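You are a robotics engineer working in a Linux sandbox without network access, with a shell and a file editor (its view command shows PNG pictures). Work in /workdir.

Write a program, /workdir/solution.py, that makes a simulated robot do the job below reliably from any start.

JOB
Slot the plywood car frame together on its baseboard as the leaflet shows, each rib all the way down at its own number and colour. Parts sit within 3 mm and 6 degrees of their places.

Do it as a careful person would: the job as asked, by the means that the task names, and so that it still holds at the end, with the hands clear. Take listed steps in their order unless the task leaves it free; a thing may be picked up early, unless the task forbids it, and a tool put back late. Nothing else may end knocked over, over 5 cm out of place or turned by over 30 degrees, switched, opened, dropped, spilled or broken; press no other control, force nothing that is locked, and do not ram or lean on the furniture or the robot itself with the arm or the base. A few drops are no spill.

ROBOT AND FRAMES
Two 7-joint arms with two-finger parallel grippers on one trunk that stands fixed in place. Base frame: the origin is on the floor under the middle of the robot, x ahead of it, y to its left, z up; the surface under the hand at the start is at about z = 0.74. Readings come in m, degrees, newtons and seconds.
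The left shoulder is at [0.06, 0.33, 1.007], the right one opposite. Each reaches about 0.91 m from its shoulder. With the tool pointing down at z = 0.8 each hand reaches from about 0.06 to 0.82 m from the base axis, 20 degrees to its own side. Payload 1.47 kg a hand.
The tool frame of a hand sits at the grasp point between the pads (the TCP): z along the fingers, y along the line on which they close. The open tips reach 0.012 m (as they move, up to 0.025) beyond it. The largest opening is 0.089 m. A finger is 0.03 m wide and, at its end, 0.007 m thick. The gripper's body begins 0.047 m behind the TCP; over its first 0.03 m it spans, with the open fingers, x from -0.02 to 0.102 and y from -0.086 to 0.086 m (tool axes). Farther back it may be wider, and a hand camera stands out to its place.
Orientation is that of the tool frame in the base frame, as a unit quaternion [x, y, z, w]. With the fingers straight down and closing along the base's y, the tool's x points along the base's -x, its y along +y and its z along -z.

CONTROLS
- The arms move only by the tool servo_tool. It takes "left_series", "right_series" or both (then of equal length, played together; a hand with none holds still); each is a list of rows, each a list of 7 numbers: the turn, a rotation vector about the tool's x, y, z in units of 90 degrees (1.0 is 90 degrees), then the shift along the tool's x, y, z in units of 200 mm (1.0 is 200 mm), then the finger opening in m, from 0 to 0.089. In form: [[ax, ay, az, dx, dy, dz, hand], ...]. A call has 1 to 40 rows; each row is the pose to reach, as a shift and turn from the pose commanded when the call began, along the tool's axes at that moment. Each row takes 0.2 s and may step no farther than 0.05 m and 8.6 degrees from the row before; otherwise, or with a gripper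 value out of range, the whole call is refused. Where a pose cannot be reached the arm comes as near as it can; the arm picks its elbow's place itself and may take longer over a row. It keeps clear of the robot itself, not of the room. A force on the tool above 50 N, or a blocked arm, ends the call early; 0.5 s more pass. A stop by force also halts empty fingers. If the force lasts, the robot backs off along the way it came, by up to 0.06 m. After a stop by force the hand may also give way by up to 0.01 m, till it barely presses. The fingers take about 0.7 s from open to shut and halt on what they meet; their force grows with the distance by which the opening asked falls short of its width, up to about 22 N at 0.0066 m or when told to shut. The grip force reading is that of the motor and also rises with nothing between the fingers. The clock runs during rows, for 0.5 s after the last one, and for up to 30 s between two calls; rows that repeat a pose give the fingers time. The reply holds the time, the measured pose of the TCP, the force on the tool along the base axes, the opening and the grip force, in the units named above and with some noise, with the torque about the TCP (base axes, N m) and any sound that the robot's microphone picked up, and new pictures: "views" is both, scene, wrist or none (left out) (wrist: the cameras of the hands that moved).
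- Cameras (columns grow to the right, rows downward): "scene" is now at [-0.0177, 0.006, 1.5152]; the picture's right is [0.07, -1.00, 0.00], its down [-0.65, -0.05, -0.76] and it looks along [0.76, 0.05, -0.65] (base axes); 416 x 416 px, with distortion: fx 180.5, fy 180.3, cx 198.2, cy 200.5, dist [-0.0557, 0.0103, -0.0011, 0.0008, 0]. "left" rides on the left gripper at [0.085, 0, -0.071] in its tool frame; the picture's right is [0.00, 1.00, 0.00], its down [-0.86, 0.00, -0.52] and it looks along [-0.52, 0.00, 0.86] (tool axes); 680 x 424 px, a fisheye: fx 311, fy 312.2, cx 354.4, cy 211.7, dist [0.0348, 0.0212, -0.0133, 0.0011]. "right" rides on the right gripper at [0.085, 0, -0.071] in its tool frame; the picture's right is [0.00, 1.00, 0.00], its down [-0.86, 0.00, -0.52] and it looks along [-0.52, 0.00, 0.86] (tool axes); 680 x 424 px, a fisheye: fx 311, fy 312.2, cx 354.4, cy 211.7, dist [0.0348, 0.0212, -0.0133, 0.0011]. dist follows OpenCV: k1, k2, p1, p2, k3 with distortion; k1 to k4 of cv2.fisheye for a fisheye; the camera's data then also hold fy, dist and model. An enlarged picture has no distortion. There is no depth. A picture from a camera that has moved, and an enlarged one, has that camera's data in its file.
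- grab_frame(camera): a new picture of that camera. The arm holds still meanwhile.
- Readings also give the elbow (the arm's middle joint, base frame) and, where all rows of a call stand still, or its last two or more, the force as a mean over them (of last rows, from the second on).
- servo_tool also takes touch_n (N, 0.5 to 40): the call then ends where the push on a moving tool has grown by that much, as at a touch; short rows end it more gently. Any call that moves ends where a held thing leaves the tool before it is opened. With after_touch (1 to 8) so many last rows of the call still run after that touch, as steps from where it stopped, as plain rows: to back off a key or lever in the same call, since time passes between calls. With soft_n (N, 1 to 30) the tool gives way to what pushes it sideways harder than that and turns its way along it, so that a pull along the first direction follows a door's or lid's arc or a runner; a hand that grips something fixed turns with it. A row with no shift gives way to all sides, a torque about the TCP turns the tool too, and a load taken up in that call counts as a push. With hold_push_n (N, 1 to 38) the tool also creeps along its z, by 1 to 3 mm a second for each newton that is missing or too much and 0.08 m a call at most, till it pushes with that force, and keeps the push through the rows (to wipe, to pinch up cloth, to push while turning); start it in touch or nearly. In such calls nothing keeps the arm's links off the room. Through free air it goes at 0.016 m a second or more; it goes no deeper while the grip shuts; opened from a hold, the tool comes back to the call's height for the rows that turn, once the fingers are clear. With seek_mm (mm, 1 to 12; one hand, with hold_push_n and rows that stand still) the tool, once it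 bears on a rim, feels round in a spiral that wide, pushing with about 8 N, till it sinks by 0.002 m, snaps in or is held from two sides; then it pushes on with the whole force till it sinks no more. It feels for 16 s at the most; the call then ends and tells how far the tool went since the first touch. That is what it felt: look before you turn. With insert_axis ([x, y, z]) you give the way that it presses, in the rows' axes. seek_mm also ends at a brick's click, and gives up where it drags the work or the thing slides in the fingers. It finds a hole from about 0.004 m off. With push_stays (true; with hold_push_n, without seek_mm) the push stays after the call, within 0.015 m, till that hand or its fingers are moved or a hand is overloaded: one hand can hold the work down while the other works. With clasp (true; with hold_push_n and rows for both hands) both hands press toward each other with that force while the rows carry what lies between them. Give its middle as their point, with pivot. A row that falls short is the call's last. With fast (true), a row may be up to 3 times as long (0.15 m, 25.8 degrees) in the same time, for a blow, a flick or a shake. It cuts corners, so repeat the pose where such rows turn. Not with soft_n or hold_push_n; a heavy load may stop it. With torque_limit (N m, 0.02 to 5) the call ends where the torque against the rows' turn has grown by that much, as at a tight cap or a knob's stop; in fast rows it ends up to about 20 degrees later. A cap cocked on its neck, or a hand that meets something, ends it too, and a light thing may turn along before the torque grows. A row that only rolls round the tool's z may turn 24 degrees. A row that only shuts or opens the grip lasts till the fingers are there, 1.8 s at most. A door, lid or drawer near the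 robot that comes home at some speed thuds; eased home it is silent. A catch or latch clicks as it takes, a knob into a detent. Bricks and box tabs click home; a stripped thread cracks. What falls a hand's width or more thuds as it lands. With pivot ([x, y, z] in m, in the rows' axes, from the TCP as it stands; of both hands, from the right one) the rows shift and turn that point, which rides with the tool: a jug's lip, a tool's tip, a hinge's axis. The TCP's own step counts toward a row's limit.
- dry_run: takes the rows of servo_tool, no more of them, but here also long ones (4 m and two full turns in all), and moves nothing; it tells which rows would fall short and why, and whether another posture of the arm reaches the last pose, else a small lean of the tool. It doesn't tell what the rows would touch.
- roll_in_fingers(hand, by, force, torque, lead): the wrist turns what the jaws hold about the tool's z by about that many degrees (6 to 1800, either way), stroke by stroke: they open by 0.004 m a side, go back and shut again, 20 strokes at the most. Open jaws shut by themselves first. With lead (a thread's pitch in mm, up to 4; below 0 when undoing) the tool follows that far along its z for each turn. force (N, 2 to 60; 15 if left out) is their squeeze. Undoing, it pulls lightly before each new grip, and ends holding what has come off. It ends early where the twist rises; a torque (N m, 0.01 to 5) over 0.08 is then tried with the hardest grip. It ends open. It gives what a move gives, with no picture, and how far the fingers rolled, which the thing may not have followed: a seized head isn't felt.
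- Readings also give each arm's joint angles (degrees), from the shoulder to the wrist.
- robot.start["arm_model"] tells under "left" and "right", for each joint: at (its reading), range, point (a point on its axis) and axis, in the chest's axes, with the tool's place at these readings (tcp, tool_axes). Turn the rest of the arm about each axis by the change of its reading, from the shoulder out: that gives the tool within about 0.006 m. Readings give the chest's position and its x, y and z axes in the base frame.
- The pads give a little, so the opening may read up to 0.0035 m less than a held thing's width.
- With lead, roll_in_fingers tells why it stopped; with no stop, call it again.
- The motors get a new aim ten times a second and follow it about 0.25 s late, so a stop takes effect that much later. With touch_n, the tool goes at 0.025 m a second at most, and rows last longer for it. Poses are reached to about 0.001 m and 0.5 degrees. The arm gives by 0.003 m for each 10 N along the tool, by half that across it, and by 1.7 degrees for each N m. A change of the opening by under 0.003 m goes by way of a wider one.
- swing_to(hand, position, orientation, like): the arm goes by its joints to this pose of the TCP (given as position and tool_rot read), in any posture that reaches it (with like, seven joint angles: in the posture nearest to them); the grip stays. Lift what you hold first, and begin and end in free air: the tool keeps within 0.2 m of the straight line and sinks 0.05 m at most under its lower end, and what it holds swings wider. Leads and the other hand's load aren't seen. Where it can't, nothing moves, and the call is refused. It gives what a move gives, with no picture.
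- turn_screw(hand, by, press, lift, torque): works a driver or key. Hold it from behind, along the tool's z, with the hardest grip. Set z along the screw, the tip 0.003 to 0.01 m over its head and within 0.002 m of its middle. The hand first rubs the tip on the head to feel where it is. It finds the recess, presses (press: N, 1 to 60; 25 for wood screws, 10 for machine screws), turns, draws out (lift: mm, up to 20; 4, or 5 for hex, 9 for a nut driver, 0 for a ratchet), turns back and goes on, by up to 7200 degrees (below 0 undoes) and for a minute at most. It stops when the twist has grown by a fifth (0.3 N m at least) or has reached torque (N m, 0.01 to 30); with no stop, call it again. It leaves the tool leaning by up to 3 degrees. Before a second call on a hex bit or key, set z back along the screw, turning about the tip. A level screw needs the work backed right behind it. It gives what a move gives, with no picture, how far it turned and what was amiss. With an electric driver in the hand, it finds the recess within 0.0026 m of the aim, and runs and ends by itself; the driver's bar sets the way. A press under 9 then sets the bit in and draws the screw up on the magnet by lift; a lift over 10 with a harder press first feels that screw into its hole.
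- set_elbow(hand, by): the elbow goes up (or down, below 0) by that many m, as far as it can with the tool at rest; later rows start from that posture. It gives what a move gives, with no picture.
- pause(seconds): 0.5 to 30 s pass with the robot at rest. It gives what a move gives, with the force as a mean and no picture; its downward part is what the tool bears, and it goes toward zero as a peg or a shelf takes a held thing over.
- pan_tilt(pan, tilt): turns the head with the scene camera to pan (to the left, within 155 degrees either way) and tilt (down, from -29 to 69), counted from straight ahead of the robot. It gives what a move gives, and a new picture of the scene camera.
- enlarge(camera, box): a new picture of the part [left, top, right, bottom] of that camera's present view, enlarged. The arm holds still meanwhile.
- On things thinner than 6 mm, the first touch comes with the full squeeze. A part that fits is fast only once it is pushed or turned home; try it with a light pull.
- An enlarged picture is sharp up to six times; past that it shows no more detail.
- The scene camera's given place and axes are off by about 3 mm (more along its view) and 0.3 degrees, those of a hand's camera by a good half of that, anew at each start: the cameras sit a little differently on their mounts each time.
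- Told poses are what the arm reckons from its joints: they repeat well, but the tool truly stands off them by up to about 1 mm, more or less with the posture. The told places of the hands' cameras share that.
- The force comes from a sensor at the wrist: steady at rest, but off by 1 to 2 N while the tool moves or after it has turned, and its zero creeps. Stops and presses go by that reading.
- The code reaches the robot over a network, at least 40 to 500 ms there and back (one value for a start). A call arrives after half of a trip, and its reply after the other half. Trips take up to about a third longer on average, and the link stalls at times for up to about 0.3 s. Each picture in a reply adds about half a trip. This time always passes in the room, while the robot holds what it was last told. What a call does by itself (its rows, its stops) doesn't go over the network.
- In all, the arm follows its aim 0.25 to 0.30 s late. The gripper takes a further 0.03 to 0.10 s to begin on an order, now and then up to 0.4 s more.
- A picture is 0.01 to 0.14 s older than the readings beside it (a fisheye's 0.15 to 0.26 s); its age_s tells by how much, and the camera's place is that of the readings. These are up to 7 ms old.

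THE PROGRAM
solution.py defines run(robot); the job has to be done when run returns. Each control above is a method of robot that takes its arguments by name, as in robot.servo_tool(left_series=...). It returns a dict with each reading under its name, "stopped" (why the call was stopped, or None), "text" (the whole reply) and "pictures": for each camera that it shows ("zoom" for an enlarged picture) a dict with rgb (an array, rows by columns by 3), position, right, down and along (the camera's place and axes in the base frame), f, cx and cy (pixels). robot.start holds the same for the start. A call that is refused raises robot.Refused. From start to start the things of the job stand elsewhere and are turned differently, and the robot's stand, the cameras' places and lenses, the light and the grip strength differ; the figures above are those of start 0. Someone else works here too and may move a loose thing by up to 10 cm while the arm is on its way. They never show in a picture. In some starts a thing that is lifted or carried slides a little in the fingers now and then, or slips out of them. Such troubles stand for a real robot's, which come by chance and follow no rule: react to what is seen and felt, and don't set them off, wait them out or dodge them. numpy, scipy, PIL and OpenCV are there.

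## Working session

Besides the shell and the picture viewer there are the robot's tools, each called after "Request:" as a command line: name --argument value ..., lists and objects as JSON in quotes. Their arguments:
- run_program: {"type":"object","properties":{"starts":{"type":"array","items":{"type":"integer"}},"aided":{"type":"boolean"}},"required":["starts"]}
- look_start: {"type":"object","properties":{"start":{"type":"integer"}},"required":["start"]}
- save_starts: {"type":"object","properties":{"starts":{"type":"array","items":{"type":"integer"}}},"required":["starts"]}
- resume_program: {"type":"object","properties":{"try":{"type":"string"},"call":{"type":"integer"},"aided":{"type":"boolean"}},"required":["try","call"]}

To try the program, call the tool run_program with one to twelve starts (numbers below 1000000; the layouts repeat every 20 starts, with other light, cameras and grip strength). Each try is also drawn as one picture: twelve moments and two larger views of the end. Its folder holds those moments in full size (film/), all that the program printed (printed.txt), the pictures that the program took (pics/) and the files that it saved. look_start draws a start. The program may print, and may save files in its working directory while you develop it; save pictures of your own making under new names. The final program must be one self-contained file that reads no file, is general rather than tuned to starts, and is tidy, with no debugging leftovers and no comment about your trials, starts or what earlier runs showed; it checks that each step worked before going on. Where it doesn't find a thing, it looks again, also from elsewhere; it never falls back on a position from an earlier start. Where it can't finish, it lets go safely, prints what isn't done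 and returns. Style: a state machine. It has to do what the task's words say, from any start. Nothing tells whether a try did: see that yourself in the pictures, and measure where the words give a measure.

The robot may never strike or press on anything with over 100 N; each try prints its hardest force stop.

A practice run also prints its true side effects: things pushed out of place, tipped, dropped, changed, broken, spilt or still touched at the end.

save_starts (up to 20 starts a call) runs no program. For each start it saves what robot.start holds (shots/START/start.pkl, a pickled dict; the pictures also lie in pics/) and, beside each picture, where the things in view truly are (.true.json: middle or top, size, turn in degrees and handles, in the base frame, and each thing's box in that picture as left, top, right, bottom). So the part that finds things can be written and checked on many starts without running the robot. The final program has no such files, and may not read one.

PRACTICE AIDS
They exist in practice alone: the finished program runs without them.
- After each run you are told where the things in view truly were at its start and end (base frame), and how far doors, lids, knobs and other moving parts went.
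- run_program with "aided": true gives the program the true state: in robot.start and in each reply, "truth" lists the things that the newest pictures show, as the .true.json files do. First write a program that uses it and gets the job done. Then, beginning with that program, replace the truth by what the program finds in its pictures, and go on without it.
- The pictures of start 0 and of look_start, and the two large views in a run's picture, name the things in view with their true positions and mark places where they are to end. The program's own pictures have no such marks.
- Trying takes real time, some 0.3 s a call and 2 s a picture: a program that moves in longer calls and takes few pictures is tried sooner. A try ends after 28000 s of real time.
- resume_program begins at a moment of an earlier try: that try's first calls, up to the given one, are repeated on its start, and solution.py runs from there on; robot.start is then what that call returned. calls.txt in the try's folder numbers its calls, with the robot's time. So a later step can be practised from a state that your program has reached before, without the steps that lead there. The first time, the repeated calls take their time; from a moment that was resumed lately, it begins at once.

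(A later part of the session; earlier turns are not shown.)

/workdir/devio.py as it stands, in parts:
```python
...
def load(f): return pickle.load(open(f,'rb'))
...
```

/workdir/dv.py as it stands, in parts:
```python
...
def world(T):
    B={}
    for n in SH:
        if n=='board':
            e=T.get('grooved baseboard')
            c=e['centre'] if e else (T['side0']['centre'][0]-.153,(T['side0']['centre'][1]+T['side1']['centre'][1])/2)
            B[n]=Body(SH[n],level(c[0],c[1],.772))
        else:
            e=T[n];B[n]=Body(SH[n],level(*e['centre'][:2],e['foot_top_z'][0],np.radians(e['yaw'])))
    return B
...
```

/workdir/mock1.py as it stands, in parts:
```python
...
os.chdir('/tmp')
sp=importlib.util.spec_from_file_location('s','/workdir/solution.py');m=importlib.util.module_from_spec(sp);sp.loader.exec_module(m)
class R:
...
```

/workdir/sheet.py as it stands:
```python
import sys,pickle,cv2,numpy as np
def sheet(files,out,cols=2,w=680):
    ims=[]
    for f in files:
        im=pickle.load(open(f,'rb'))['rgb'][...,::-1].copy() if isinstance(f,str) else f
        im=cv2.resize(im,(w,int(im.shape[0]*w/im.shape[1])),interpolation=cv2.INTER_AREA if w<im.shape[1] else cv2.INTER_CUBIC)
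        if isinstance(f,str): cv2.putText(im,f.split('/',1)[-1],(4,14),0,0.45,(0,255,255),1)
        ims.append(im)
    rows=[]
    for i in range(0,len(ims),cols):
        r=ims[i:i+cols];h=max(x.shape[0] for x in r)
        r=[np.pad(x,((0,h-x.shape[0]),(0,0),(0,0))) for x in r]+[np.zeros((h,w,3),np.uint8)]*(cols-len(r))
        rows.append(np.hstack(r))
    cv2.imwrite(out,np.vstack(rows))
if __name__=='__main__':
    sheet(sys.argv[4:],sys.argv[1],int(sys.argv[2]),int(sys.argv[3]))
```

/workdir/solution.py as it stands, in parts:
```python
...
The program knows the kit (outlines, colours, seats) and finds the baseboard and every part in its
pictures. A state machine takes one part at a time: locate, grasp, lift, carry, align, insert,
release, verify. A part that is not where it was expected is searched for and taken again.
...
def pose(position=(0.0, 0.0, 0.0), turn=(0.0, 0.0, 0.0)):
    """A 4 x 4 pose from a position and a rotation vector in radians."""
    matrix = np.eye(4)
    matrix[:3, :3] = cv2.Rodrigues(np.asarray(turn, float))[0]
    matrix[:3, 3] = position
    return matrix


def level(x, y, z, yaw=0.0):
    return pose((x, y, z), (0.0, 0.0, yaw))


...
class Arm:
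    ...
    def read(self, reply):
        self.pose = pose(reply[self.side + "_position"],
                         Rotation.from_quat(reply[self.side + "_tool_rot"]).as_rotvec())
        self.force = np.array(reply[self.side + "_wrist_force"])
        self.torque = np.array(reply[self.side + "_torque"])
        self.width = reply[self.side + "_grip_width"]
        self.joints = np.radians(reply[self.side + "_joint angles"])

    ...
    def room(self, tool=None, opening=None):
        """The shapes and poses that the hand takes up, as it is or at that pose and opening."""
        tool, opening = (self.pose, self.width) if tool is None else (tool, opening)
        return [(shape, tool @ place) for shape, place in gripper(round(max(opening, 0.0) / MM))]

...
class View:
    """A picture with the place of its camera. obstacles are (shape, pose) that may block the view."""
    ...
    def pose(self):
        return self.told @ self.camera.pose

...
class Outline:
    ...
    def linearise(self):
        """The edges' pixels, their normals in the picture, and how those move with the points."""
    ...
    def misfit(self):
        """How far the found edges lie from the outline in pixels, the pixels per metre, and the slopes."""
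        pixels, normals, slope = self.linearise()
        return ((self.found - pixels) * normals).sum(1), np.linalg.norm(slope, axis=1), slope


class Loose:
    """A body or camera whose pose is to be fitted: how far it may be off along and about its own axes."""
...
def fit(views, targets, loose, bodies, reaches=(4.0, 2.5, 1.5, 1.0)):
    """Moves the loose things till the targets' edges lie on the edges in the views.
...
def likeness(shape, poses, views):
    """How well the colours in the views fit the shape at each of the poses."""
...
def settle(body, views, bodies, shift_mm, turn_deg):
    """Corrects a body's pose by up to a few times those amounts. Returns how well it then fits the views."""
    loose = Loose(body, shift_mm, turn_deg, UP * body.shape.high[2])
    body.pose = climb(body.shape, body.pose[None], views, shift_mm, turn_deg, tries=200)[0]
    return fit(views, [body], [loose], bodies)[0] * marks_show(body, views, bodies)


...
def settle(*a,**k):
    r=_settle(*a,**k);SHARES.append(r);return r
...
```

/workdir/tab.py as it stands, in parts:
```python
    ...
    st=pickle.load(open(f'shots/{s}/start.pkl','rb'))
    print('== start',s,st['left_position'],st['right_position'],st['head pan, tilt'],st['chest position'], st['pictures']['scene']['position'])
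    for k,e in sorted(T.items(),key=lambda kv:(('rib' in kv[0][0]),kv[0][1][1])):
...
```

```bash
cd /workdir; cat runs/016_start4/dev.txt | cut -c1-170; head -48 runs/016_start6/dev.txt | cut -c1-190; tail -5 runs/016_start6/dev.txt | cut -c1-190
```

```text
0-27 42s survey>locate first l sh[0.71, 0.71, 0.11, 0.11, 0.09, 0.09] board[0.2 0.0 0.0 0.1 0.0]
   first side profile [1.0 1.3 -1.2 0.1 0.2]
   second side profile [0.1 0.2 -0.5 0.0 0.1]
   red rib None
   orange rib [0.4 0.3 0.1 0.1 0.1]
   yellow rib [0.5 0.4 -0.2 0.0 0.0]
   green rib [0.6 1.4 -0.2 0.0 0.0]
   teal rib [0.4 0.2 -0.8 0.1 0.0]
   blue rib [0.8 1.3 -0.7 -0.0 0.0]
   purple rib [0.4 0.1 -0.2 0.0 0.0]
   black rib [0.7 1.4 -0.5 -0.0 0.0]
   cam [-1.2 1.7 0.6] [0.1 -0.0 -0.2] [150.21805 152.30003 145.71265]
   cam [1.3 0.8 2.4] [-0.1 0.1 0.1] [167.732   167.8442  159.26646]
   cam [-1.5 -3.0 1.8] [0.0 -0.3 0.4] [211. 212. 211.]
27-27 42s locate>EXC first l sh[] part[1.0 1.3 -1.2 0.1 0.2]
Not finished, because no hand can get at the first side profile. Not in place: first side profile, second side profile, red rib, orange rib, yellow rib, green rib, teal r
27-29 69s give_up>None first l sh[]
0-27 38s survey>locate first l sh[0.6, 0.59, 0.06, 0.12, 0.08, 0.06] board[-0.2 0.2 -0.1 0.1 0.1]
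   first side profile [-0.7 1.1 -0.9 -0.1 0.1]
   second side profile [-0.2 0.8 -1.4 0.1 0.1]
   red rib None
   orange rib [0.1 0.4 -0.1 0.1 0.0]
   yellow rib [-0.2 0.4 -1.2 0.0 0.0]
   green rib [-0.6 2.1 -1.1 -0.4 0.1]
   teal rib [-0.1 0.3 -1.5 -0.0 0.1]
   blue rib [-0.6 2.1 -1.5 -0.3 0.1]
   purple rib [-0.2 0.2 -0.9 0.1 0.0]
   black rib [0.0 1.9 -0.9 -0.3 0.0]
   cam [-0.0 -0.2 -5.2] [0.1 0.0 0.3] [170.78569 165.5748  148.62369]
   cam [-0.8 1.1 -2.2] [-0.2 0.0 -0.1] [185.79803 182.60483 167.90503]
   cam [-1.6 -7.3 -0.2] [0.0 -0.2 -0.1] [250. 248. 239.]
27-32 66s locate>grasp first l sh[0.8] part[-0.5 2.1 -4.1 -0.4 0.6]
32-34 71s grasp>lift first l sh[] w=0.006 up=-5.2 lean=0
34-36 74s lift>carry first l sh[0.77] part[-0.9 2.2 -4.3 -0.5 -0.2]
36-37 77s carry>align first l sh[]
37-43 81s align>insert first l sh[0.93, 0.93, 0.96, 0.91] part[0.3 -0.0 -0.8 0.1 0.4] board[-0.2 0.5 -0.2 -0.3 0.0]
43-44 84s insert>release first l sh[] short=-0.1 F=[-0.4  0.1 -0.4]
44-46 86s release>verify first l sh[]
The first side profile is in its place.
46-49 88s verify>locate first l sh[0.95, 0.86] part[-0.6 0.5 -1.7 -0.6 0.6] board[-1.5 0.0 -0.7 -0.4 0.0] seat[-0.1 0.4 -0.5][-0.5 -0.3 -0.2]
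49-57 99s locate>grasp second r sh[0.83] part[0.0 0.5 -2.1 0.2 0.4]
57-59 104s grasp>lift second r sh[] w=0.006 up=-4.5 lean=0
   STOP 60 106.3 stopped in row 9 (right hand): the held thing left the tool; the commanded pose is now the
59-60 106s lift>EXC second r sh[] part[0.0 0.5 -2.1 0.2 0.4]
Trouble: the right arm was stopped on its way.
60-62 108s recover>search second r sh[]
62-73 120s search>locate second r sh[0.72, 0.5, 0.2, 0.74, 0.19, 0.22] part[-0.1 1.0 -0.5 0.2 0.2]
73-77 129s locate>grasp second r sh[0.83] part[-0.4 0.9 -1.8 0.4 0.3]
77-79 134s grasp>lift second r sh[] w=0.006 up=-4.0 lean=0
79-81 137s lift>carry second r sh[0.65] part[-0.9 1.5 -2.5 0.2 0.6]
81-82 140s carry>align second r sh[]
82-88 144s align>insert second r sh[0.86, 0.88, 0.91, 0.91] part[-1.7 0.2 -0.1 -0.0 0.2] board[-0.2 0.4 -0.0 0.0 0.0]
88-89 147s insert>release second r sh[] short=-0.2 F=[-0.2 -0.1 -0.1]
89-91 150s release>verify second r sh[]
The second side profile is in its place.
91-94 151s verify>locate second r sh[0.77, 0.93] part[0.1 0.2 -1.8 -0.0 0.3] board[-0.6 -0.5 -0.3 0.1 0.0] seat[-0.4 0.5 -0.9][-0.2 -0.2 -0.2]
94-94 151s locate>search red r sh[] partNone
94-118 183s search>locate red r sh[0.31, 0.24, 0.64, 0.63, 0.27, 0.31] part[-1.8 2.2 -0.7 0.2 3.7]
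118-123 194s locate>grasp red l sh[0.67] part[-2.5 1.6 -2.5 -0.0 3.1]
123-125 200s grasp>lift red l sh[] w=0.006 up=15.7 lean=0
125-127 203s lift>EXC red l sh[0.0, 0.0] part[-1.6 1.4 -1.4 0.3 1.1]
Trouble: the red rib is not in the fingers as expected.
127-128 204s recover>carry red l sh[]
128-129 208s carry>align red l sh[]
129-131 208s align>EXC red l sh[0.79, 0.0, 0.0] part[-0.8 1.1 -0.6 -0.1 0.2] board[0.3 1.1 -2.0 -0.3 0.0]
Trouble: the red rib is not in the fingers as expected.
159-159 221s recover>EXC red l sh[]
   STOP 161 225.4 stopped in row 1 (left hand): the held thing left the tool; the commanded pose is now the 
Not finished, because too many tries have failed. Not in place: red rib, orange rib, yellow rib, green rib, teal rib, blue rib, purple rib, black rib.
159-164 229s give_up>None red l sh[]
```

```bash
cd /workdir; cat > rp.py <<'E'
import pickle,numpy as np,importlib.util,os,sys,cv2,copy
from sheet import sheet
sp=importlib.util.spec_from_file_location('s','/workdir/solution.py');m=importlib.util.module_from_spec(sp);sp.loader.exec_module(m)
np.set_printoptions(precision=2,suppress=True,linewidth=200)
class End(BaseException):pass
def loadlog(run):
    st,log=pickle.load(open(f'/workdir/runs/{run}/log.pkl','rb'))
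    for _,_,r in log:
        for p in r.get('pictures',{}).values(): p['rgb']=cv2.imdecode(p['rgb'],1)
    return st,log
class R:
    replay=1
    class Refused(Exception):pass
    def __init__(s,run,upto): s.start,s.log=loadlog(run);s.k=0;s.upto=upto
    def __getattr__(s,n):
        def call(**kw):
            if s.k>=min(s.upto,len(s.log)): raise End
            if s.log[s.k][0]!=n: print('DIVERGED',s.k+1,n,s.log[s.k][0]);raise End
            s.k+=1;r=dict(s.log[s.k-1][2]);r['pictures']={k:dict(v) for k,v in r.get('pictures',{}).items()};return r
        return call
def replay(run,upto=10**6,show=True):
    J=[];m.HOOK=lambda j,s:J.append(j);os.chdir('/tmp');m.__dict__.pop('print',None)
    try: m.run(R(run,upto))
    except End: pass
    os.chdir('/workdir')
    if show: print(open('/tmp/dev.txt').read())
    return J[0]
def view_at(log,k,job):
    """View of call number k (1-based) with the hands where they were."""
    last=[r for _,_,r in log[:k] if 'left_position' in r][-1]
    for a in job.arms: a.read(last)
    (n,p),=log[k-1][2]['pictures'].items()
    cam=copy.copy(job.head_camera) if n in('zoom','scene') else job.arms[n=='right'].camera
    return m.View(p,cam,job.arms[0].room()+job.arms[1].room())
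def draw(view,outlines=None,s=2,crop=False):
    im=cv2.resize(view.data['rgb'][...,::-1],None,fx=s,fy=s,interpolation=cv2.INTER_CUBIC);P=[]
    for o in m.fit.outlines if outlines is None else outlines:
        if o.view is not view: continue
        px=o.linearise()[0];e,sc,_=o.misfit();P.append(px)
        for q,ee,w,k in zip(px,e,o.weight,sc):
            c=(0,0,255) if w==0 else (0,255,0) if abs(ee)<max(.9,k*.0005) else (255,0,255)
            cv2.circle(im,(int(round((q[0]+.5)*s*16-8)),int(round((q[1]+.5)*s*16-8))),18,c,-1,cv2.LINE_AA,4)
    if crop and P:
        P=np.vstack(P)*s;c=(P.min(0)+P.max(0))/2;h=max(100,np.ptp(P,axis=0).max()/2+30)
        im=cv2.getRectSubPix(im,(int(2*h),int(2*h)),tuple(map(float,c)))
    return im
def pics(run): 
    return [(k+1,list(r['pictures'])[0]) for k,(n,_,r) in enumerate(loadlog(run)[1]) if r.get('pictures')]
def true_pose(job,log,k,name):
    for _,_,r in log[:k][::-1]:
        c=[e for e in r.get('truth',[]) if e['name'].startswith(name)]
        if c: return [m.level(*e['centre'][:2],e['foot_top_z'][0],np.radians(e['yaw'])) for e in c]
if __name__=='__main__': replay(sys.argv[1],int(sys.argv[2]) if len(sys.argv)>2 else 10**6)
E
cat > t13.py <<'E'
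from rp import *
run='016_start6';j=replay(run,27,False);st,log=loadlog(run);P=[k for k,_ in pics(run) if k<=27];print(P)
vs=[view_at(log,k,j) for k in P[:-1]]
red=j.todo[2];red.pose=true_pose(j,log,27,'red')[0]
print(m.settle(red,vs,j.bodies,(3,1,.5),(.1,.1,1)),m.fit(vs,[red],[m.Loose(red,1,1)],j.bodies),[round(m.likeness(red.shape,red.pose[None],[v])[0],2) for v in vs])
sheet([draw(v,s=1) for v in vs[:4]],'v/a.png',2,760)
E
python t13.py
```

```text
Traceback (most recent call last):
  File "/workdir/t13.py", line 2, in <module>
    run='016_start6';j=replay(run,27,False);st,log=loadlog(run);P=[k for k,_ in pics(run) if k<=27];print(P)
                       ~~~~~~^^^^^^^^^^^^^^
  File "/workdir/rp.py", line 23, in replay
    try: m.run(R(run,upto))
               ~^^^^^^^^^^
  File "/workdir/rp.py", line 14, in __init__
    def __init__(s,run,upto): s.start,s.log=loadlog(run);s.k=0;s.upto=upto
                                            ~~~~~~~^^^^^
  File "/workdir/rp.py", line 7, in loadlog
    st,log=pickle.load(open(f'/workdir/runs/{run}/log.pkl','rb'))
                       ~~~~^^^^^^^^^^^^^^^^^^^^^^^^^^^^^^^^^^^^^
FileNotFoundError: [Errno 2] No such file or directory: '/workdir/runs/016_start6/log.pkl'
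```

View /workdir/v/a.png

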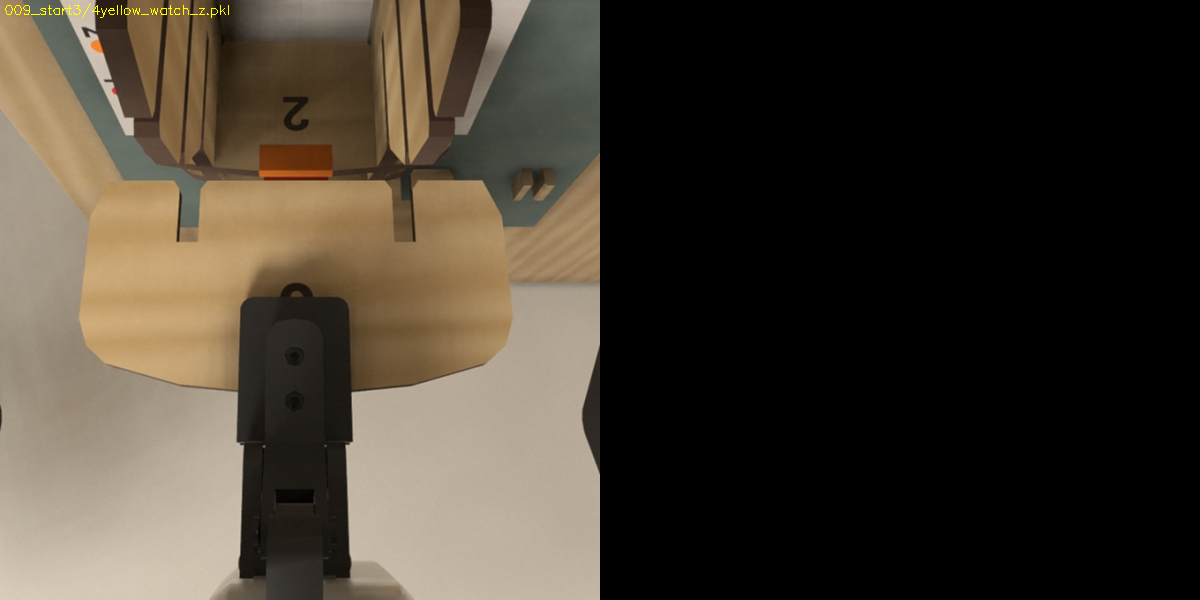

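```bash
cd /workdir; ls; ls runs | tail -20; ls runs/016_start6 | head; ls runs/016_start6/pics | wc -l; wc -l src/*.py
```

```text
devio.py
devlib.py
devlib2.py
dv.py
kin.py
mk.py
mk_aided.py
mock0.py
mock1.py
mock2.py
pics
reach.py
rect.py
rp.py
runs
sheet.py
shots
solution.py
src
start0
t0.py
t1.py
t10.py
t11.py
t12.py
t13.py
t2.py
t3.py
t4.py
t5.py
t6.py
t7.py
t8.py
t9.py
tab.py
v
013_start8
014_start1
014_start11
014_start12
014_start14
014_start15
014_start16
014_start17
014_start18
014_start19
014_start2
014_start7
014_start9
015_start10
015_start4
015_start5
015_start6
016_start10
016_start4
016_start6
calls.txt
dev.txt
film
film.png
pics
printed.txt
solution.py
126
   93 src/aided0.py
  125 src/aided1.py
  167 src/arm.py
  123 src/find.py
  119 src/fit.py
   71 src/geom.py
   48 src/head.py
    8 src/head0.py
  413 src/job.py
   48 src/kit.py
  142 src/shape.py
   62 src/spy.py
   99 src/view.py
 1518 total
```

```bash
cd /workdir; cat src/head.py src/geom.py src/arm.py
```

```text
"""Slots the plywood car frame together: both side profiles, then the ribs from front to rear.

The program knows the kit (outlines, colours, seats) and finds the baseboard and every part in its
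pictures. A state machine takes one part at a time: locate, grasp, lift, carry, align, insert,
release, verify. A part that is not where it was expected is searched for and taken again.

Lengths are in metres unless a name says otherwise. A part's frame has its origin in the middle of
its foot, x along it, y through its thickness and z up.
"""
import copy
import math
from functools import cached_property, lru_cache
from itertools import product

import cv2
import numpy as np
from scipy.spatial.transform import Rotation

MM = 0.001
TABLE_TOP = 0.74
MAT_TOP = TABLE_TOP + 12 * MM
BOARD_TOP = MAT_TOP + 20 * MM
WORK_AREA = ((0.25, 0.9), (-0.65, 0.7))

CARRY_HEIGHT = BOARD_TOP + 0.11  # of a carried part's foot
LOOK_HEIGHT = BOARD_TOP + 0.145  # of the tool, with the fingertips over everything
SWING_HEIGHT = BOARD_TOP + 0.2
LIFT_SLACK = 25 * MM  # so much of a lift may slant, where the arm does not reach straight up
HOVER = 14 * MM  # of a held part over the mouth of its slots
FREE_STRIDE, CARRY_STRIDE, LIFT_STRIDE, FEEL_STRIDE, PUSH_STRIDE = 45 * MM, 35 * MM, 12 * MM, 5 * MM, 2.5 * MM
OPEN_WIDE, OPEN_TO_GRASP, OPEN_TO_RELEASE = 89 * MM, 15 * MM, 18 * MM
LEAST_ELBOW_BEND = math.radians(30)
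LIGHT_TOUCH = 4.0  # newtons
PUSHES = (6.0, 9.0, 12.0, 12.0)  # newtons, for one try after another at seating a part
MOST_TRIES = 10  # for each part

GRAZING = 0.06
FAINTEST_EDGE = 0.04
FAINTEST_MARK = 0.1
GOOD_FIT = 0.45


class Trouble(Exception):
    """A step did not work; the state machine may try again."""


class Stuck(Exception):
    """The job cannot be finished."""
# ---------------------------------------------------------------- poses

ALONG, ACROSS, UP = np.eye(3)


def unit(vectors):
    return vectors / np.maximum(np.linalg.norm(vectors, axis=-1, keepdims=True), 1e-12)


def pose(position=(0.0, 0.0, 0.0), turn=(0.0, 0.0, 0.0)):
    """A 4 x 4 pose from a position and a rotation vector in radians."""
    matrix = np.eye(4)
    matrix[:3, :3] = cv2.Rodrigues(np.asarray(turn, float))[0]
    matrix[:3, 3] = position
    return matrix


def level(x, y, z, yaw=0.0):
    return pose((x, y, z), (0.0, 0.0, yaw))


def inv(matrix):
    result = np.eye(4)
    result[:3, :3] = matrix[:3, :3].T
    result[:3, 3] = -matrix[:3, :3].T @ matrix[:3, 3]
    return result


def apply(matrix, points):
    return np.asarray(points, float) @ matrix[:3, :3].T + matrix[:3, 3]


def moved(matrix, shift):
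    """The pose shifted along the base axes."""
    return pose(shift) @ matrix


def raised(matrix, height):
    return moved(matrix, (0.0, 0.0, height))


def at_height(matrix, z):
    return raised(matrix, z - matrix[2, 3])


def turn_of(matrix):
    return Rotation.from_matrix(matrix[:3, :3]).as_rotvec()


def yaw_of(matrix):
    return math.atan2(matrix[1, 0], matrix[0, 0])


def gap(a, b):
    """Distance (m) and angle (degrees) between two poses."""
    return np.linalg.norm(a[:3, 3] - b[:3, 3]), math.degrees(np.linalg.norm(turn_of(inv(a) @ b)))


def between(a, b, share):
    result = a @ pose(turn=turn_of(inv(a) @ b) * share)
    result[:3, 3] = a[:3, 3] + share * (b[:3, 3] - a[:3, 3])
    return result


def pointing_down(position, yaw_deg, lean_deg=0.0):
    """A tool pose with the fingers down.

    At yaw 0 the camera is on the far side of the hand. A lean tips the wrist away from the camera.
    """
    return (pose(position, (0.0, 0.0, math.radians(yaw_deg)))
            @ pose(turn=(0.0, -math.radians(lean_deg), 0.0)) @ pose(turn=(math.pi, 0.0, 0.0)))
# ---------------------------------------------------------------- arms

class Kinematics:
    """Forward and inverse kinematics of one arm, from the model that the robot gives."""

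    def __init__(self, start, side):
        model = start["arm_model"][side]
        chest, axes = np.array(start["chest position"]), np.array(start["chest axes"])
        self.home = np.radians(model["at"])
        self.limits = np.radians(model["range"])
        self.points = np.array(model["point"]) @ axes + chest
        self.axes = np.array(model["axis"]) @ axes
        self.axes /= np.linalg.norm(self.axes, axis=1)[:, None]
        self.tool = pose(np.array(model["tcp"]) @ axes + chest)
        self.tool[:3, :3] = Rotation.from_matrix((np.array(model["tool_axes"]) @ axes).T).as_matrix()

    def forward(self, joints):
        """The tool's pose, and a point on each joint's axis with that axis."""
        chain, points, axes = np.eye(4), [], []
        for point, axis, angle in zip(self.points, self.axes, joints - self.home):
            points.append(chain[:3, :3] @ point + chain[:3, 3])
            axes.append(chain[:3, :3] @ axis)
            link = pose(turn=axis * angle)
            link[:3, 3] = point - link[:3, :3] @ point
            chain = chain @ link
        return chain @ self.tool, np.array(points), np.array(axes)

    def inverse(self, target):
        """Joint angles with the elbow straight over the line of reach, or None if out of easy reach."""
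        reach = target[:3, 3] - 0.25 * target[:3, 2] - self.points[0]
        bearing = math.atan2(reach[1], reach[0])
        spin = (bearing - yaw_of(target) + math.pi) % (2 * math.pi) - math.pi
        sense = np.sign(self.axes[0][2])
        joints = np.array([bearing * sense, 0.4, 0.0, 1.5, 0.0, 1.0, spin * sense])
        for _ in range(40):
            tool, points, axes = self.forward(joints)
            error = np.r_[target[:3, 3] - tool[:3, 3], 0.3 * turn_of(target @ inv(tool))]
            if np.linalg.norm(error) < 1e-4:
                inside = np.all((joints > self.limits[:, 0] + 0.1) & (joints < self.limits[:, 1] - 0.1))
                return joints if inside and joints[3] > LEAST_ELBOW_BEND else None
            jacobian = np.vstack([np.cross(axes, tool[:3, 3] - points).T, 0.3 * axes.T])
            jacobian[:, 2] = 0.0
            step = jacobian.T @ np.linalg.solve(jacobian @ jacobian.T + 1e-5 * np.eye(6), error)
            joints = joints + step * min(1.0, 0.4 / np.abs(step).max())
        return None


class Arm:
    """One arm: keeps track of its commanded pose and turns paths into rows."""

    def __init__(self, robot, side):
        self.robot, self.side = robot, side
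        self.outward = 1.0 if side == "left" else -1.0
        self.kinematics = Kinematics(robot.start, side)
        self.shoulder = self.kinematics.points[1]
        self.camera = Camera(robot.start["pictures"][side])
        self.opening = OPEN_WIDE
        self.read(robot.start)
        self.aim = self.pose.copy()

    def read(self, reply):
        self.pose = pose(reply[self.side + "_position"],
                         Rotation.from_quat(reply[self.side + "_tool_rot"]).as_rotvec())
        self.force = np.array(reply[self.side + "_wrist_force"])
        self.torque = np.array(reply[self.side + "_torque"])
        self.width = reply[self.side + "_grip_width"]
        self.joints = np.radians(reply[self.side + "_joint angles"])

    def reaches(self, *targets):
        return all(self.kinematics.inverse(target) is not None for target in targets)

    def within_reach(self, target):
        """The pose, drawn toward the shoulder as far as it takes to reach it."""
        way = unit((self.shoulder - target[:3, 3]) * (1.0, 1.0, 0.0))
        for distance in np.arange(0.0, 0.3, 0.015):
            if self.reaches(moved(target, way * distance)):
                return moved(target, way * distance)
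        raise Trouble(f"the {self.side} arm cannot reach its next place")

    def room(self, tool=None, opening=None):
        """The shapes and poses that the hand takes up, as it is or at that pose and opening."""
        tool, opening = (self.pose, self.width) if tool is None else (tool, opening)
        return [(shape, tool @ place) for shape, place in gripper(round(max(opening, 0.0) / MM))]

    def elbow_tilt(self):
        """How far the plane of upper arm and forearm leans from upright, in degrees."""
        return abs(math.degrees(math.asin(self.kinematics.forward(self.joints)[2][3][2])))

    def swing(self, target):
        """Goes by the joints, through free air, to the posture that keeps the elbow tucked in."""
        target = self.within_reach(target)
        joints = self.kinematics.inverse(target)
        reply = self.robot.swing_to(
            hand=self.side, position=target[:3, 3].tolist(), like=np.degrees(joints).tolist(),
            orientation=Rotation.from_matrix(target[:3, :3]).as_quat().tolist())
        self.read(reply)
        self.aim = self.pose.copy() if reply["stopped"] else target.copy()
        if reply["stopped"]:
            raise Trouble(f"the {self.side} arm was stopped: {reply['stopped']}")

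    def steps(self, legs):
        """The poses of the rows along straight legs, each given as (pose, longest row)."""
        poses, last = [], self.aim
        for target, stride in legs:
            distance, angle = gap(last, target)
            count = math.ceil(max(distance / stride, angle / 7.0) - 1e-6)
            poses += [between(last, target, (k + 1) / count) for k in range(count)]
            last = target
        return poses or [last]

    def play(self, poses, **options):
        """Runs rows through the poses. Returns False if the robot stopped them early."""
        for first in range(0, len(poses), 40):
            batch, back = poses[first:first + 40], inv(self.aim)
            rows = [[*(turn_of(back @ p) / (math.pi / 2)).tolist(), *((back @ p)[:3, 3] / 0.2).tolist(),
                     self.opening] for p in batch]
            reply = self.robot.servo_tool(**{self.side + "_series": rows}, **options)
            self.read(reply)
            if reply["stopped"]:
                if "on the row's line" in reply["stopped"]:
                    self.aim = self.nearest_on([self.aim] + batch)
                else:
                    self.aim = self.pose.copy()
                return False
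            self.aim = batch[-1].copy()
        return True

    def nearest_on(self, poses):
        """The pose along the rows that lies nearest to where the tool is."""
        found = []
        for a, b in zip(poses, poses[1:]):
            line = b[:3, 3] - a[:3, 3]
            share = (self.pose[:3, 3] - a[:3, 3]) @ line / max(line @ line, 1e-12)
            found.append(between(a, b, min(1.0, max(0.0, share))))
        return min(found, key=lambda p: np.linalg.norm(p[:3, 3] - self.pose[:3, 3]))

    def move(self, *targets, stride=FREE_STRIDE, opening=None):
        """Goes through free air by way of the poses, easing into the last one."""
        if opening is not None:
            self.opening = opening
        poses = self.steps([(target, stride) for target in targets])
        before = poses[-2] if len(poses) > 1 else self.aim
        if gap(before, poses[-1])[0] > 0.012:
            poses.insert(-1, between(before, poses[-1], 0.75))
        if not self.play(poses):
            raise Trouble(f"the {self.side} arm was stopped on its way")
        distance, angle = gap(self.aim, self.pose)
        if distance > 0.003 or angle > 1.2:
            self.aim = self.pose.copy()

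    def travel(self, target, opening=None):
        """Takes the empty hand up, over everything, and down to the pose."""
        up = at_height(self.aim, max(self.aim[2, 3], LOOK_HEIGHT))
        if gap(up, target)[1] > 50 or self.elbow_tilt() > 6:
            if self.aim[2, 3] < SWING_HEIGHT - 5 * MM:
                self.move(up, self.within_reach(at_height(up, SWING_HEIGHT)))
            self.swing(at_height(target, SWING_HEIGHT))
            up = self.aim
        self.move(up, at_height(target, max(target[2, 3], LOOK_HEIGHT)), target, opening=opening)

    def feel(self, legs, force):
        """Goes along the legs till the push grows by that force. Returns True at a touch."""
        return not self.play(self.steps(legs), touch_n=force)

    def grip(self, opening):
        self.opening = opening
        self.play([self.aim])
```

```bash
cd /workdir; cat src/kit.py src/shape.py src/view.py
```

```text
# ---------------------------------------------------------------- the kit

COLOURS = ("red", "orange", "yellow", "green", "teal", "blue", "purple", "black")
PLY = 6 * MM
GROOVE_X, GROOVE_DEPTH = 34 * MM, 8 * MM
STATIONS = np.arange(-140, 141, 40) * MM
DOT_X, DOT_RADIUS = -78.5 * MM, 5.3 * MM
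TAPE_HALF, TAPE_DROP = 13.5 * MM, 11 * MM

# The upper half-outline of each rib in mm, from its side to its crown.
RIB_SHOULDERS = {
    "red": [(54, 29), (51, 37), (44, 42.4), (34, 45.3), (17, 47)],
    "orange": [(62, 39), (59, 47), (52, 52.2), (34, 55.3), (17, 57)],
    "yellow": [(65, 44), (62, 52), (55, 57.4), (34, 63.2), (17, 65)],
    "green": [(66, 44), (63, 52), (54, 59.2), (45, 82), (39, 86.5), (17, 89)],
    "teal": [(67, 44), (64, 52), (55, 59.2), (45, 89), (39, 93.5), (17, 96)],
    "blue": [(68, 44), (65, 52), (56, 59.2), (45, 83), (39, 87.5), (17, 90)],
    "purple": [(66, 44), (63, 52), (54, 59.2), (45, 68), (39, 72.7), (17, 75)],
    "black": [(58, 44), (55, 52), (48, 57.4), (34, 62.3), (17, 64)],
}
# The top line of a side profile in mm, from its front to its rear, before the slots are cut.
PROFILE_TOP = [(165, 34), (159, 44), (145.25, 50.5), (134.75, 54.7), (105.25, 62), (94.75, 65), (65.25, 70.5),
               (54.75, 74.5), (25.25, 91), (14.75, 95.5), (-14.75, 100.5), (-25.25, 101), (-54.75, 97),
               (-65.25, 94), (-94.75, 82.5), (-105.25, 79.5), (-134.75, 71), (-145.25, 68), (-159, 63.3), (-165, 53)]

# How each surface looks beside the white of the baseboard, in natural logarithms: red over green,
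# blue over green, and the least and the most brightness.
SURFACES = {
    "red": (0.92, -0.03, -1.4, 0.2), "orange": (0.55, -0.84, -1.1, 0.3), "yellow": (0.13, -1.3, -0.9, 0.4),
    "green": (-0.66, -0.57, -1.5, 0.2), "teal": (-0.98, 0.03, -1.2, 0.2), "blue": (-0.38, 0.63, -1.3, 0.2),
    "purple": (0.5, 0.82, -1.3, 0.2), "black": (0.0, 0.03, -1.2, -0.55), "white": (0.0, 0.0, -0.55, 0.5),
    "rim": (0.19, -0.12, -1.6, -0.45), "wood": (0.15, -0.31, -1.7, 0.1), "mat": (-0.115, -0.02, -1.6, 0.0),
}


def rib_outline(colour):
    shoulder = RIB_SHOULDERS[colour]
    side = shoulder[0][0]
    half = [(28.75, 0), (30.75, 3.5), (30.75, 20), (37.25, 20), (37.25, 3.5), (39.25, 0),
            (side - 5, 0), (side, 12)] + shoulder
    return np.array(half + [(-x, z) for x, z in reversed(half)]) * MM


def profile_outline():
    points = [(-165, 1.5), (-163.5, 0), (163.5, 0), (165, 1.5)] + PROFILE_TOP[:2]
    for (x0, z0), (x1, z1) in zip(PROFILE_TOP[2:-2:2], PROFILE_TOP[3:-2:2]):
        points += [(x0, z0), (x0 - 2, z0 - 3), (x0 - 2, 28), (x1 + 2, 28), (x1 + 2, z1 - 3), (x1, z1)]
    return np.array(points + PROFILE_TOP[-2:]) * MM
# ---------------------------------------------------------------- shapes

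# What an edge looks like: how much the step in red, green and blue toward its first face counts,
# and how much any step in brightness counts.
WOOD_OUTLINE, RIM_OUTLINE, WOOD_TO_RIM, WHITE_OUTLINE, MARK_OUTLINE = range(5)
EDGE_LOOKS = np.array([(1.2, 0.0, -1.2, 0.4), (0.9, -0.3, -0.9, 0.6), (0.5, 0.5, 0.0, 0.0),
                       (0.0, 0.3, 0.7, 0.0), (0.0, 0.0, 0.0, 1.0)])


def spread(a, b, spacing, margin=0.0):
    """Points along a line, about that far apart and clear of its ends."""
    a, b = np.asarray(a, float), np.asarray(b, float)
    length = np.linalg.norm(b - a)
    count = max(1, round((length - 2 * margin) / spacing))
    shares = (margin + (np.arange(count) + 0.5) / count * (length - 2 * margin)) / length
    return a + shares[:, None] * (b - a)


class Shape:
    """A flat piece: an anticlockwise outline in its x-z plane, with a thickness along its y."""

    def __init__(self, outline, thickness):
        self.outline = np.asarray(outline, float)
        low, high = self.outline.min(0), self.outline.max(0)
        self.low = np.array([low[0], -thickness / 2, low[1]])
        self.high = np.array([high[0], thickness / 2, high[1]])
        self.middle = (self.low + self.high) / 2
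        self.corner = low - 20 * MM
        cells = np.zeros(np.ceil((high - low) / MM + 41).astype(int)[::-1] * 2, np.uint8)
        cv2.fillPoly(cells, [np.round((self.outline - self.corner) / MM * 32).astype(np.int32)], 1, shift=4)
        self.signed = (cv2.distanceTransform(1 - cells, cv2.DIST_L2, 5)
                       - cv2.distanceTransform(cells, cv2.DIST_L2, 5) * (cells > 0) + 0.75 * cells) * MM / 2
        self.edges = np.zeros((0, 21))
        self.patches = np.zeros((0, 8))
        self.marks = []
        rim = np.vstack([spread(a, b, 4 * MM) for a, b, _, _ in self.sides()])
        self.skin = np.vstack([rim + ACROSS * thickness / 2, rim - ACROSS * thickness / 2])

    def distance(self, points):
        """How far points in the shape's frame lie outside it; below 0 inside."""
        cell = np.round((points[..., ::2] - self.corner) / MM * 2)
        inside = np.clip(cell, 0, np.array(self.signed.shape[::-1]) - 1)
        flat = (self.signed[inside[..., 1].astype(int), inside[..., 0].astype(int)]
                + np.abs(cell - inside).max(-1) * MM / 2)
        return np.maximum(flat, np.abs(points[..., 1]) - self.high[1])

    def hides(self, eye, points, margin):
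        """Which of the points the shape, grown by the margin, hides from the eye."""
        rays = points - eye
        rays = np.where(np.abs(rays) < 1e-9, 1e-9, rays)
        a, b = (self.low - margin - eye) / rays, (self.high + margin - eye) / rays
        enter, leave = np.maximum(np.minimum(a, b).max(1), 0.0), np.minimum(np.maximum(a, b).min(1), 1.0)
        hidden = enter < leave
        shares = enter[hidden, None] + (leave - enter)[hidden, None] * np.linspace(0.03, 0.97, 9)
        hidden[hidden] = (self.distance(eye + shares[..., None] * rays[hidden, None]) < margin).any(1)
        return hidden

    def add_edge(self, points, first, second, into_first, into_second, looks):
        """An edge between two faces, given by their normals and the ways from the edge into them.

        looks is its appearance where the first face shows, where the second does, and where both do.
        """
        columns = [np.broadcast_to(column, points.shape)
                   for column in (points, np.cross(first, into_first), first, second, into_first, into_second, looks)]
        self.edges = np.vstack([self.edges, np.hstack(columns)])

    def add_patches(self, points, normal, surface, weight):
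        """Points that show that surface, and how much each counts in recognising the shape."""
        points = np.reshape(points, (-1, 3))
        rest = np.tile([*normal, list(SURFACES).index(surface), weight], (len(points), 1))
        self.patches = np.vstack([self.patches, np.hstack([points, rest])])

    def sides(self):
        """The facets of the rim: start, end, direction and outward normal."""
        corners = np.insert(self.outline, 1, 0.0, axis=1)
        for a, b in zip(corners, np.roll(corners, -1, axis=0)):
            along = unit(b - a)
            yield a, b, along, np.array([along[2], 0.0, -along[0]])


def plywood(outline, spacing, tape=None):
    """A rib with tape of that colour over its crown, or a side profile."""
    shape = Shape(outline, PLY)
    height, sides = shape.high[2], list(shape.sides())
    for (a, b, along, normal), (_, _, next_along, next_normal) in zip(sides, sides[1:] + sides[:1]):
        points = spread(a, b, spacing, 0.8 * MM)
        points = points[(np.abs(points[:, 0]) > TAPE_HALF + MM) | (points[:, 2] < height - MM) | (tape is None)]
        for way in (ACROSS, -ACROSS):
            shape.add_edge(points + way * PLY / 2, way, normal, -normal, -way,
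                           (WOOD_OUTLINE, RIM_OUTLINE, WOOD_TO_RIM))
        if next_along @ normal < 0:
            shape.add_edge(spread(b - ACROSS * PLY / 2, b + ACROSS * PLY / 2, 1.5 * MM, 0.8 * MM), normal,
                           next_normal, -along, next_along, (RIM_OUTLINE, RIM_OUTLINE, -1))
        if len(points) > 1 and shape.distance(points + normal * 9 * MM).min() > 5 * MM:
            shape.add_patches(points[1::3] if len(points) > 3 else points.mean(0), normal, "rim", 1.0)
            if tape is None and normal[2] > 0.8:
                shape.marks.append(("rim", points.mean(0)))
    grid = np.stack(np.meshgrid(np.linspace(shape.low[0] + 6 * MM, shape.high[0] - 6 * MM, 6 if tape else 9), 0.0,
                                np.linspace(14 * MM, height - 16 * MM, 3)), -1).reshape(-1, 3)
    for way in (ACROSS, -ACROSS):
        shape.add_patches(grid[shape.distance(grid) < -2.5 * MM] + way * PLY / 2, way, "wood", 0.5)
    if tape:
        ends = np.array([(-1.0, 0.0, 0.0), (1.0, 0.0, 0.0)])
        strip = spread(*(ends * TAPE_HALF + UP * height), 9 * MM)
        shape.add_patches(strip, UP, tape, 2.0)
        shape.marks.append((tape, UP * height))
        for way in (ACROSS, -ACROSS):
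            shape.add_patches(strip + way * PLY / 2 - UP * TAPE_DROP / 2, way, tape, 2.0)
    return shape


def baseboard():
    half_width, half_length, height = 88 * MM, 190 * MM, 20 * MM
    shape = Shape([(-half_width, -height), (half_width, -height), (half_width, 0), (-half_width, 0)], 2 * half_length)
    corners = np.array([(-1, -1, 0), (1, -1, 0), (1, 1, 0), (-1, 1, 0)]) * (half_width, half_length, 0.0)
    for a, b in zip(corners, np.roll(corners, -1, axis=0)):
        outward = np.cross(unit(b - a), UP)
        shape.add_edge(spread(a, b, 5 * MM, 3 * MM), UP, outward, -outward, -UP, (WHITE_OUTLINE, -1, WHITE_OUTLINE))
        shape.add_patches(spread(a, b, 40 * MM) - outward * 4 * MM, UP, "white", 0.5)
    angles = np.linspace(0, 2 * math.pi, 10, endpoint=False)
    ring = np.c_[np.cos(angles), np.sin(angles), np.zeros(10)]
    for colour, station in zip(COLOURS, STATIONS):
        dot = np.array([DOT_X, station, 0.0])
        shape.add_edge(dot + ring * DOT_RADIUS, UP, UP, ring, -ring, (-1, -1, WHITE_OUTLINE))
        shape.add_patches(dot, UP, colour, 2.0)
        shape.marks.append((colour, dot))
    return shape


@lru_cache
def gripper(opening_mm):
    """The room that the hand takes up, as (shape, pose in the tool frame)."""
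    pad = opening_mm / 2
    tip = math.sqrt(55 ** 2 - (pad - 9) ** 2) - 30
    finger = [(pad, tip), (pad, tip - 40), (0, -42), (0, -70), (pad + 16, -70), (pad + 16, tip - 42),
              (pad + 8, tip - 38), (pad + 7, tip)]
    link = [(pad + 4, tip - 6), (pad + 4, -70), (pad / 2 + 58, -70), (pad + 44, tip - 58), (pad + 30, tip - 57),
            (pad + 14, tip - 27), (pad + 9, tip - 6)]
    pieces = [(Shape(np.array(outline) * MM, width * MM), pose(turn=UP * way * math.pi / 2))
              for outline, width in ((finger, 31), (link, 17)) for way in (1, -1)]
    body = [(-45, -320), (45, -320), (45, -160), (105, -160), (105, -85), (38, -75), (38, -47), (-38, -47), (-45, -160)]
    return pieces + [(Shape(np.array(body) * MM, 104 * MM), np.eye(4))]
# ---------------------------------------------------------------- pictures

class Body:
    """Something rigid: pieces, each a (shape, pose in the body's frame), at a pose in the room."""

    def __init__(self, shape, place=None):
        self.pieces = [(shape, np.eye(4))]
        self.shape = shape
        self.pose = place


class Camera:
    """What is known of a camera beyond the data that come with its pictures."""

    def __init__(self, picture):
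        self.pose = np.eye(4)
        palest = picture["rgb"].min(2)
        self.white = np.median(picture["rgb"][palest >= np.percentile(palest, 95)], axis=0)


class View:
    """A picture with the place of its camera. obstacles are (shape, pose) that may block the view."""

    def __init__(self, picture, camera, obstacles=()):
        self.data, self.camera, self.obstacles = picture, camera, list(obstacles)
        self.told = pose(picture["position"])
        axes = np.column_stack([picture["right"], picture["down"], picture["along"]])
        self.told[:3, :3] = Rotation.from_matrix(axes).as_matrix()
        self.rgb = cv2.GaussianBlur(picture["rgb"].astype(np.float32), (0, 0), 0.6)

    @property
    def pose(self):
        return self.told @ self.camera.pose

    def project(self, points):
        """The pixels of points in the room; -1 for those that the camera can't see."""
        local = apply(inv(self.pose), points)
        x, y, z = local[..., 0], local[..., 1], local[..., 2]
        data, radius = self.data, np.maximum(np.hypot(x, y), 1e-12)
        angle = np.arctan2(radius, z)
        if data.get("model") == "fisheye":
            scale = angle * np.polyval([*data["dist"][3::-1], 1.0], angle ** 2) / radius
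            u, v = x * scale, y * scale
        else:
            k1, k2, p1, p2, k3 = data.get("dist", np.zeros(5))
            x, y = x / np.maximum(z, 1e-6), y / np.maximum(z, 1e-6)
            square = np.minimum(x * x + y * y, 10.0)
            scale = np.polyval([k3, k2, k1, 1.0], square)
            u = x * scale + 2 * p1 * x * y + p2 * (square + 2 * x * x)
            v = y * scale + 2 * p2 * x * y + p1 * (square + 2 * y * y)
        pixels = np.stack([data["cx"] + data["f"] * u, data["cy"] + data.get("fy", data["f"]) * v], -1) - 0.5
        pixels[angle > 1.08] = -1.0
        return pixels

    def shows(self, pixels, border=3):
        height, width = self.rgb.shape[:2]
        return np.all((pixels >= border) & (pixels < (width - border, height - border)), axis=-1)

    def sample(self, pixels, image=None):
        """The picture, or an image of its size, at a two-dimensional array of pixels."""
        return cv2.remap(self.rgb if image is None else image, pixels.astype(np.float32), None, cv2.INTER_LINEAR,
                         borderMode=cv2.BORDER_REPLICATE)

    @cached_property
    def evidence(self):
        """For each surface, an image of how well the pixels fit it; below 0 where the mat shows instead."""
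        logs = np.log(cv2.GaussianBlur(self.rgb, (0, 0), 0.7) / self.camera.white.astype(np.float32) + 0.04)
        tint = (logs[..., 0] - logs[..., 1]) + 1j * (logs[..., 2] - logs[..., 1])
        brightness = np.log(np.exp(logs).mean(2) / 1.04)
        layers = {}
        for name, (red, blue, least, most) in SURFACES.items():
            strength = math.hypot(red, blue)
            off = tint * complex(np.exp(-1j * math.atan2(blue, red))) - strength
            misfit = ((off.real / (0.04 + 0.25 * strength)) ** 2 + (off.imag / (0.04 + 0.1 * strength)) ** 2
                      + ((brightness - np.clip(brightness, least, most)) / 0.15) ** 2)
            layer = cv2.GaussianBlur(np.exp(-misfit / 2), (0, 0), 1.2)
            if name not in ("white", "mat"):  # a wide expanse of that colour is table, floor or cloth
                layer -= cv2.blur(layer, (61, 61)) * (0.7 if name == "wood" else 1.0)
            layers[name] = layer
        return np.array([layer - 0.6 * layers["mat"] for layer in layers.values()])

    def rate(self, points, surfaces):
        """How well the picture fits those surfaces (their numbers) at the points; 0 outside it."""
        pixels = self.project(points)
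        shown = self.shows(pixels)
        cells = np.where(shown[..., None], pixels + 0.5, 0).astype(int)
        return self.evidence[surfaces, cells[..., 1], cells[..., 0]] * shown

    def sees(self, points, bodies, own=None):
        """Which points lie in the picture with nothing in front. own is the (body, piece) that they are on."""
        seen = self.shows(self.project(points))
        things = [(shape, place, 0.5 * MM) for shape, place in self.obstacles]
        things += [(shape, body.pose @ place, -0.6 * MM if (body, index) == own else 0.8 * MM)
                   for body in bodies for index, (shape, place) in enumerate(body.pieces)]
        eye = self.pose[:3, 3]
        for shape, place, margin in things:
            back = inv(place)
            seen[seen] = ~shape.hides(apply(back, eye), apply(back, points[seen]), margin)
        return seen
```

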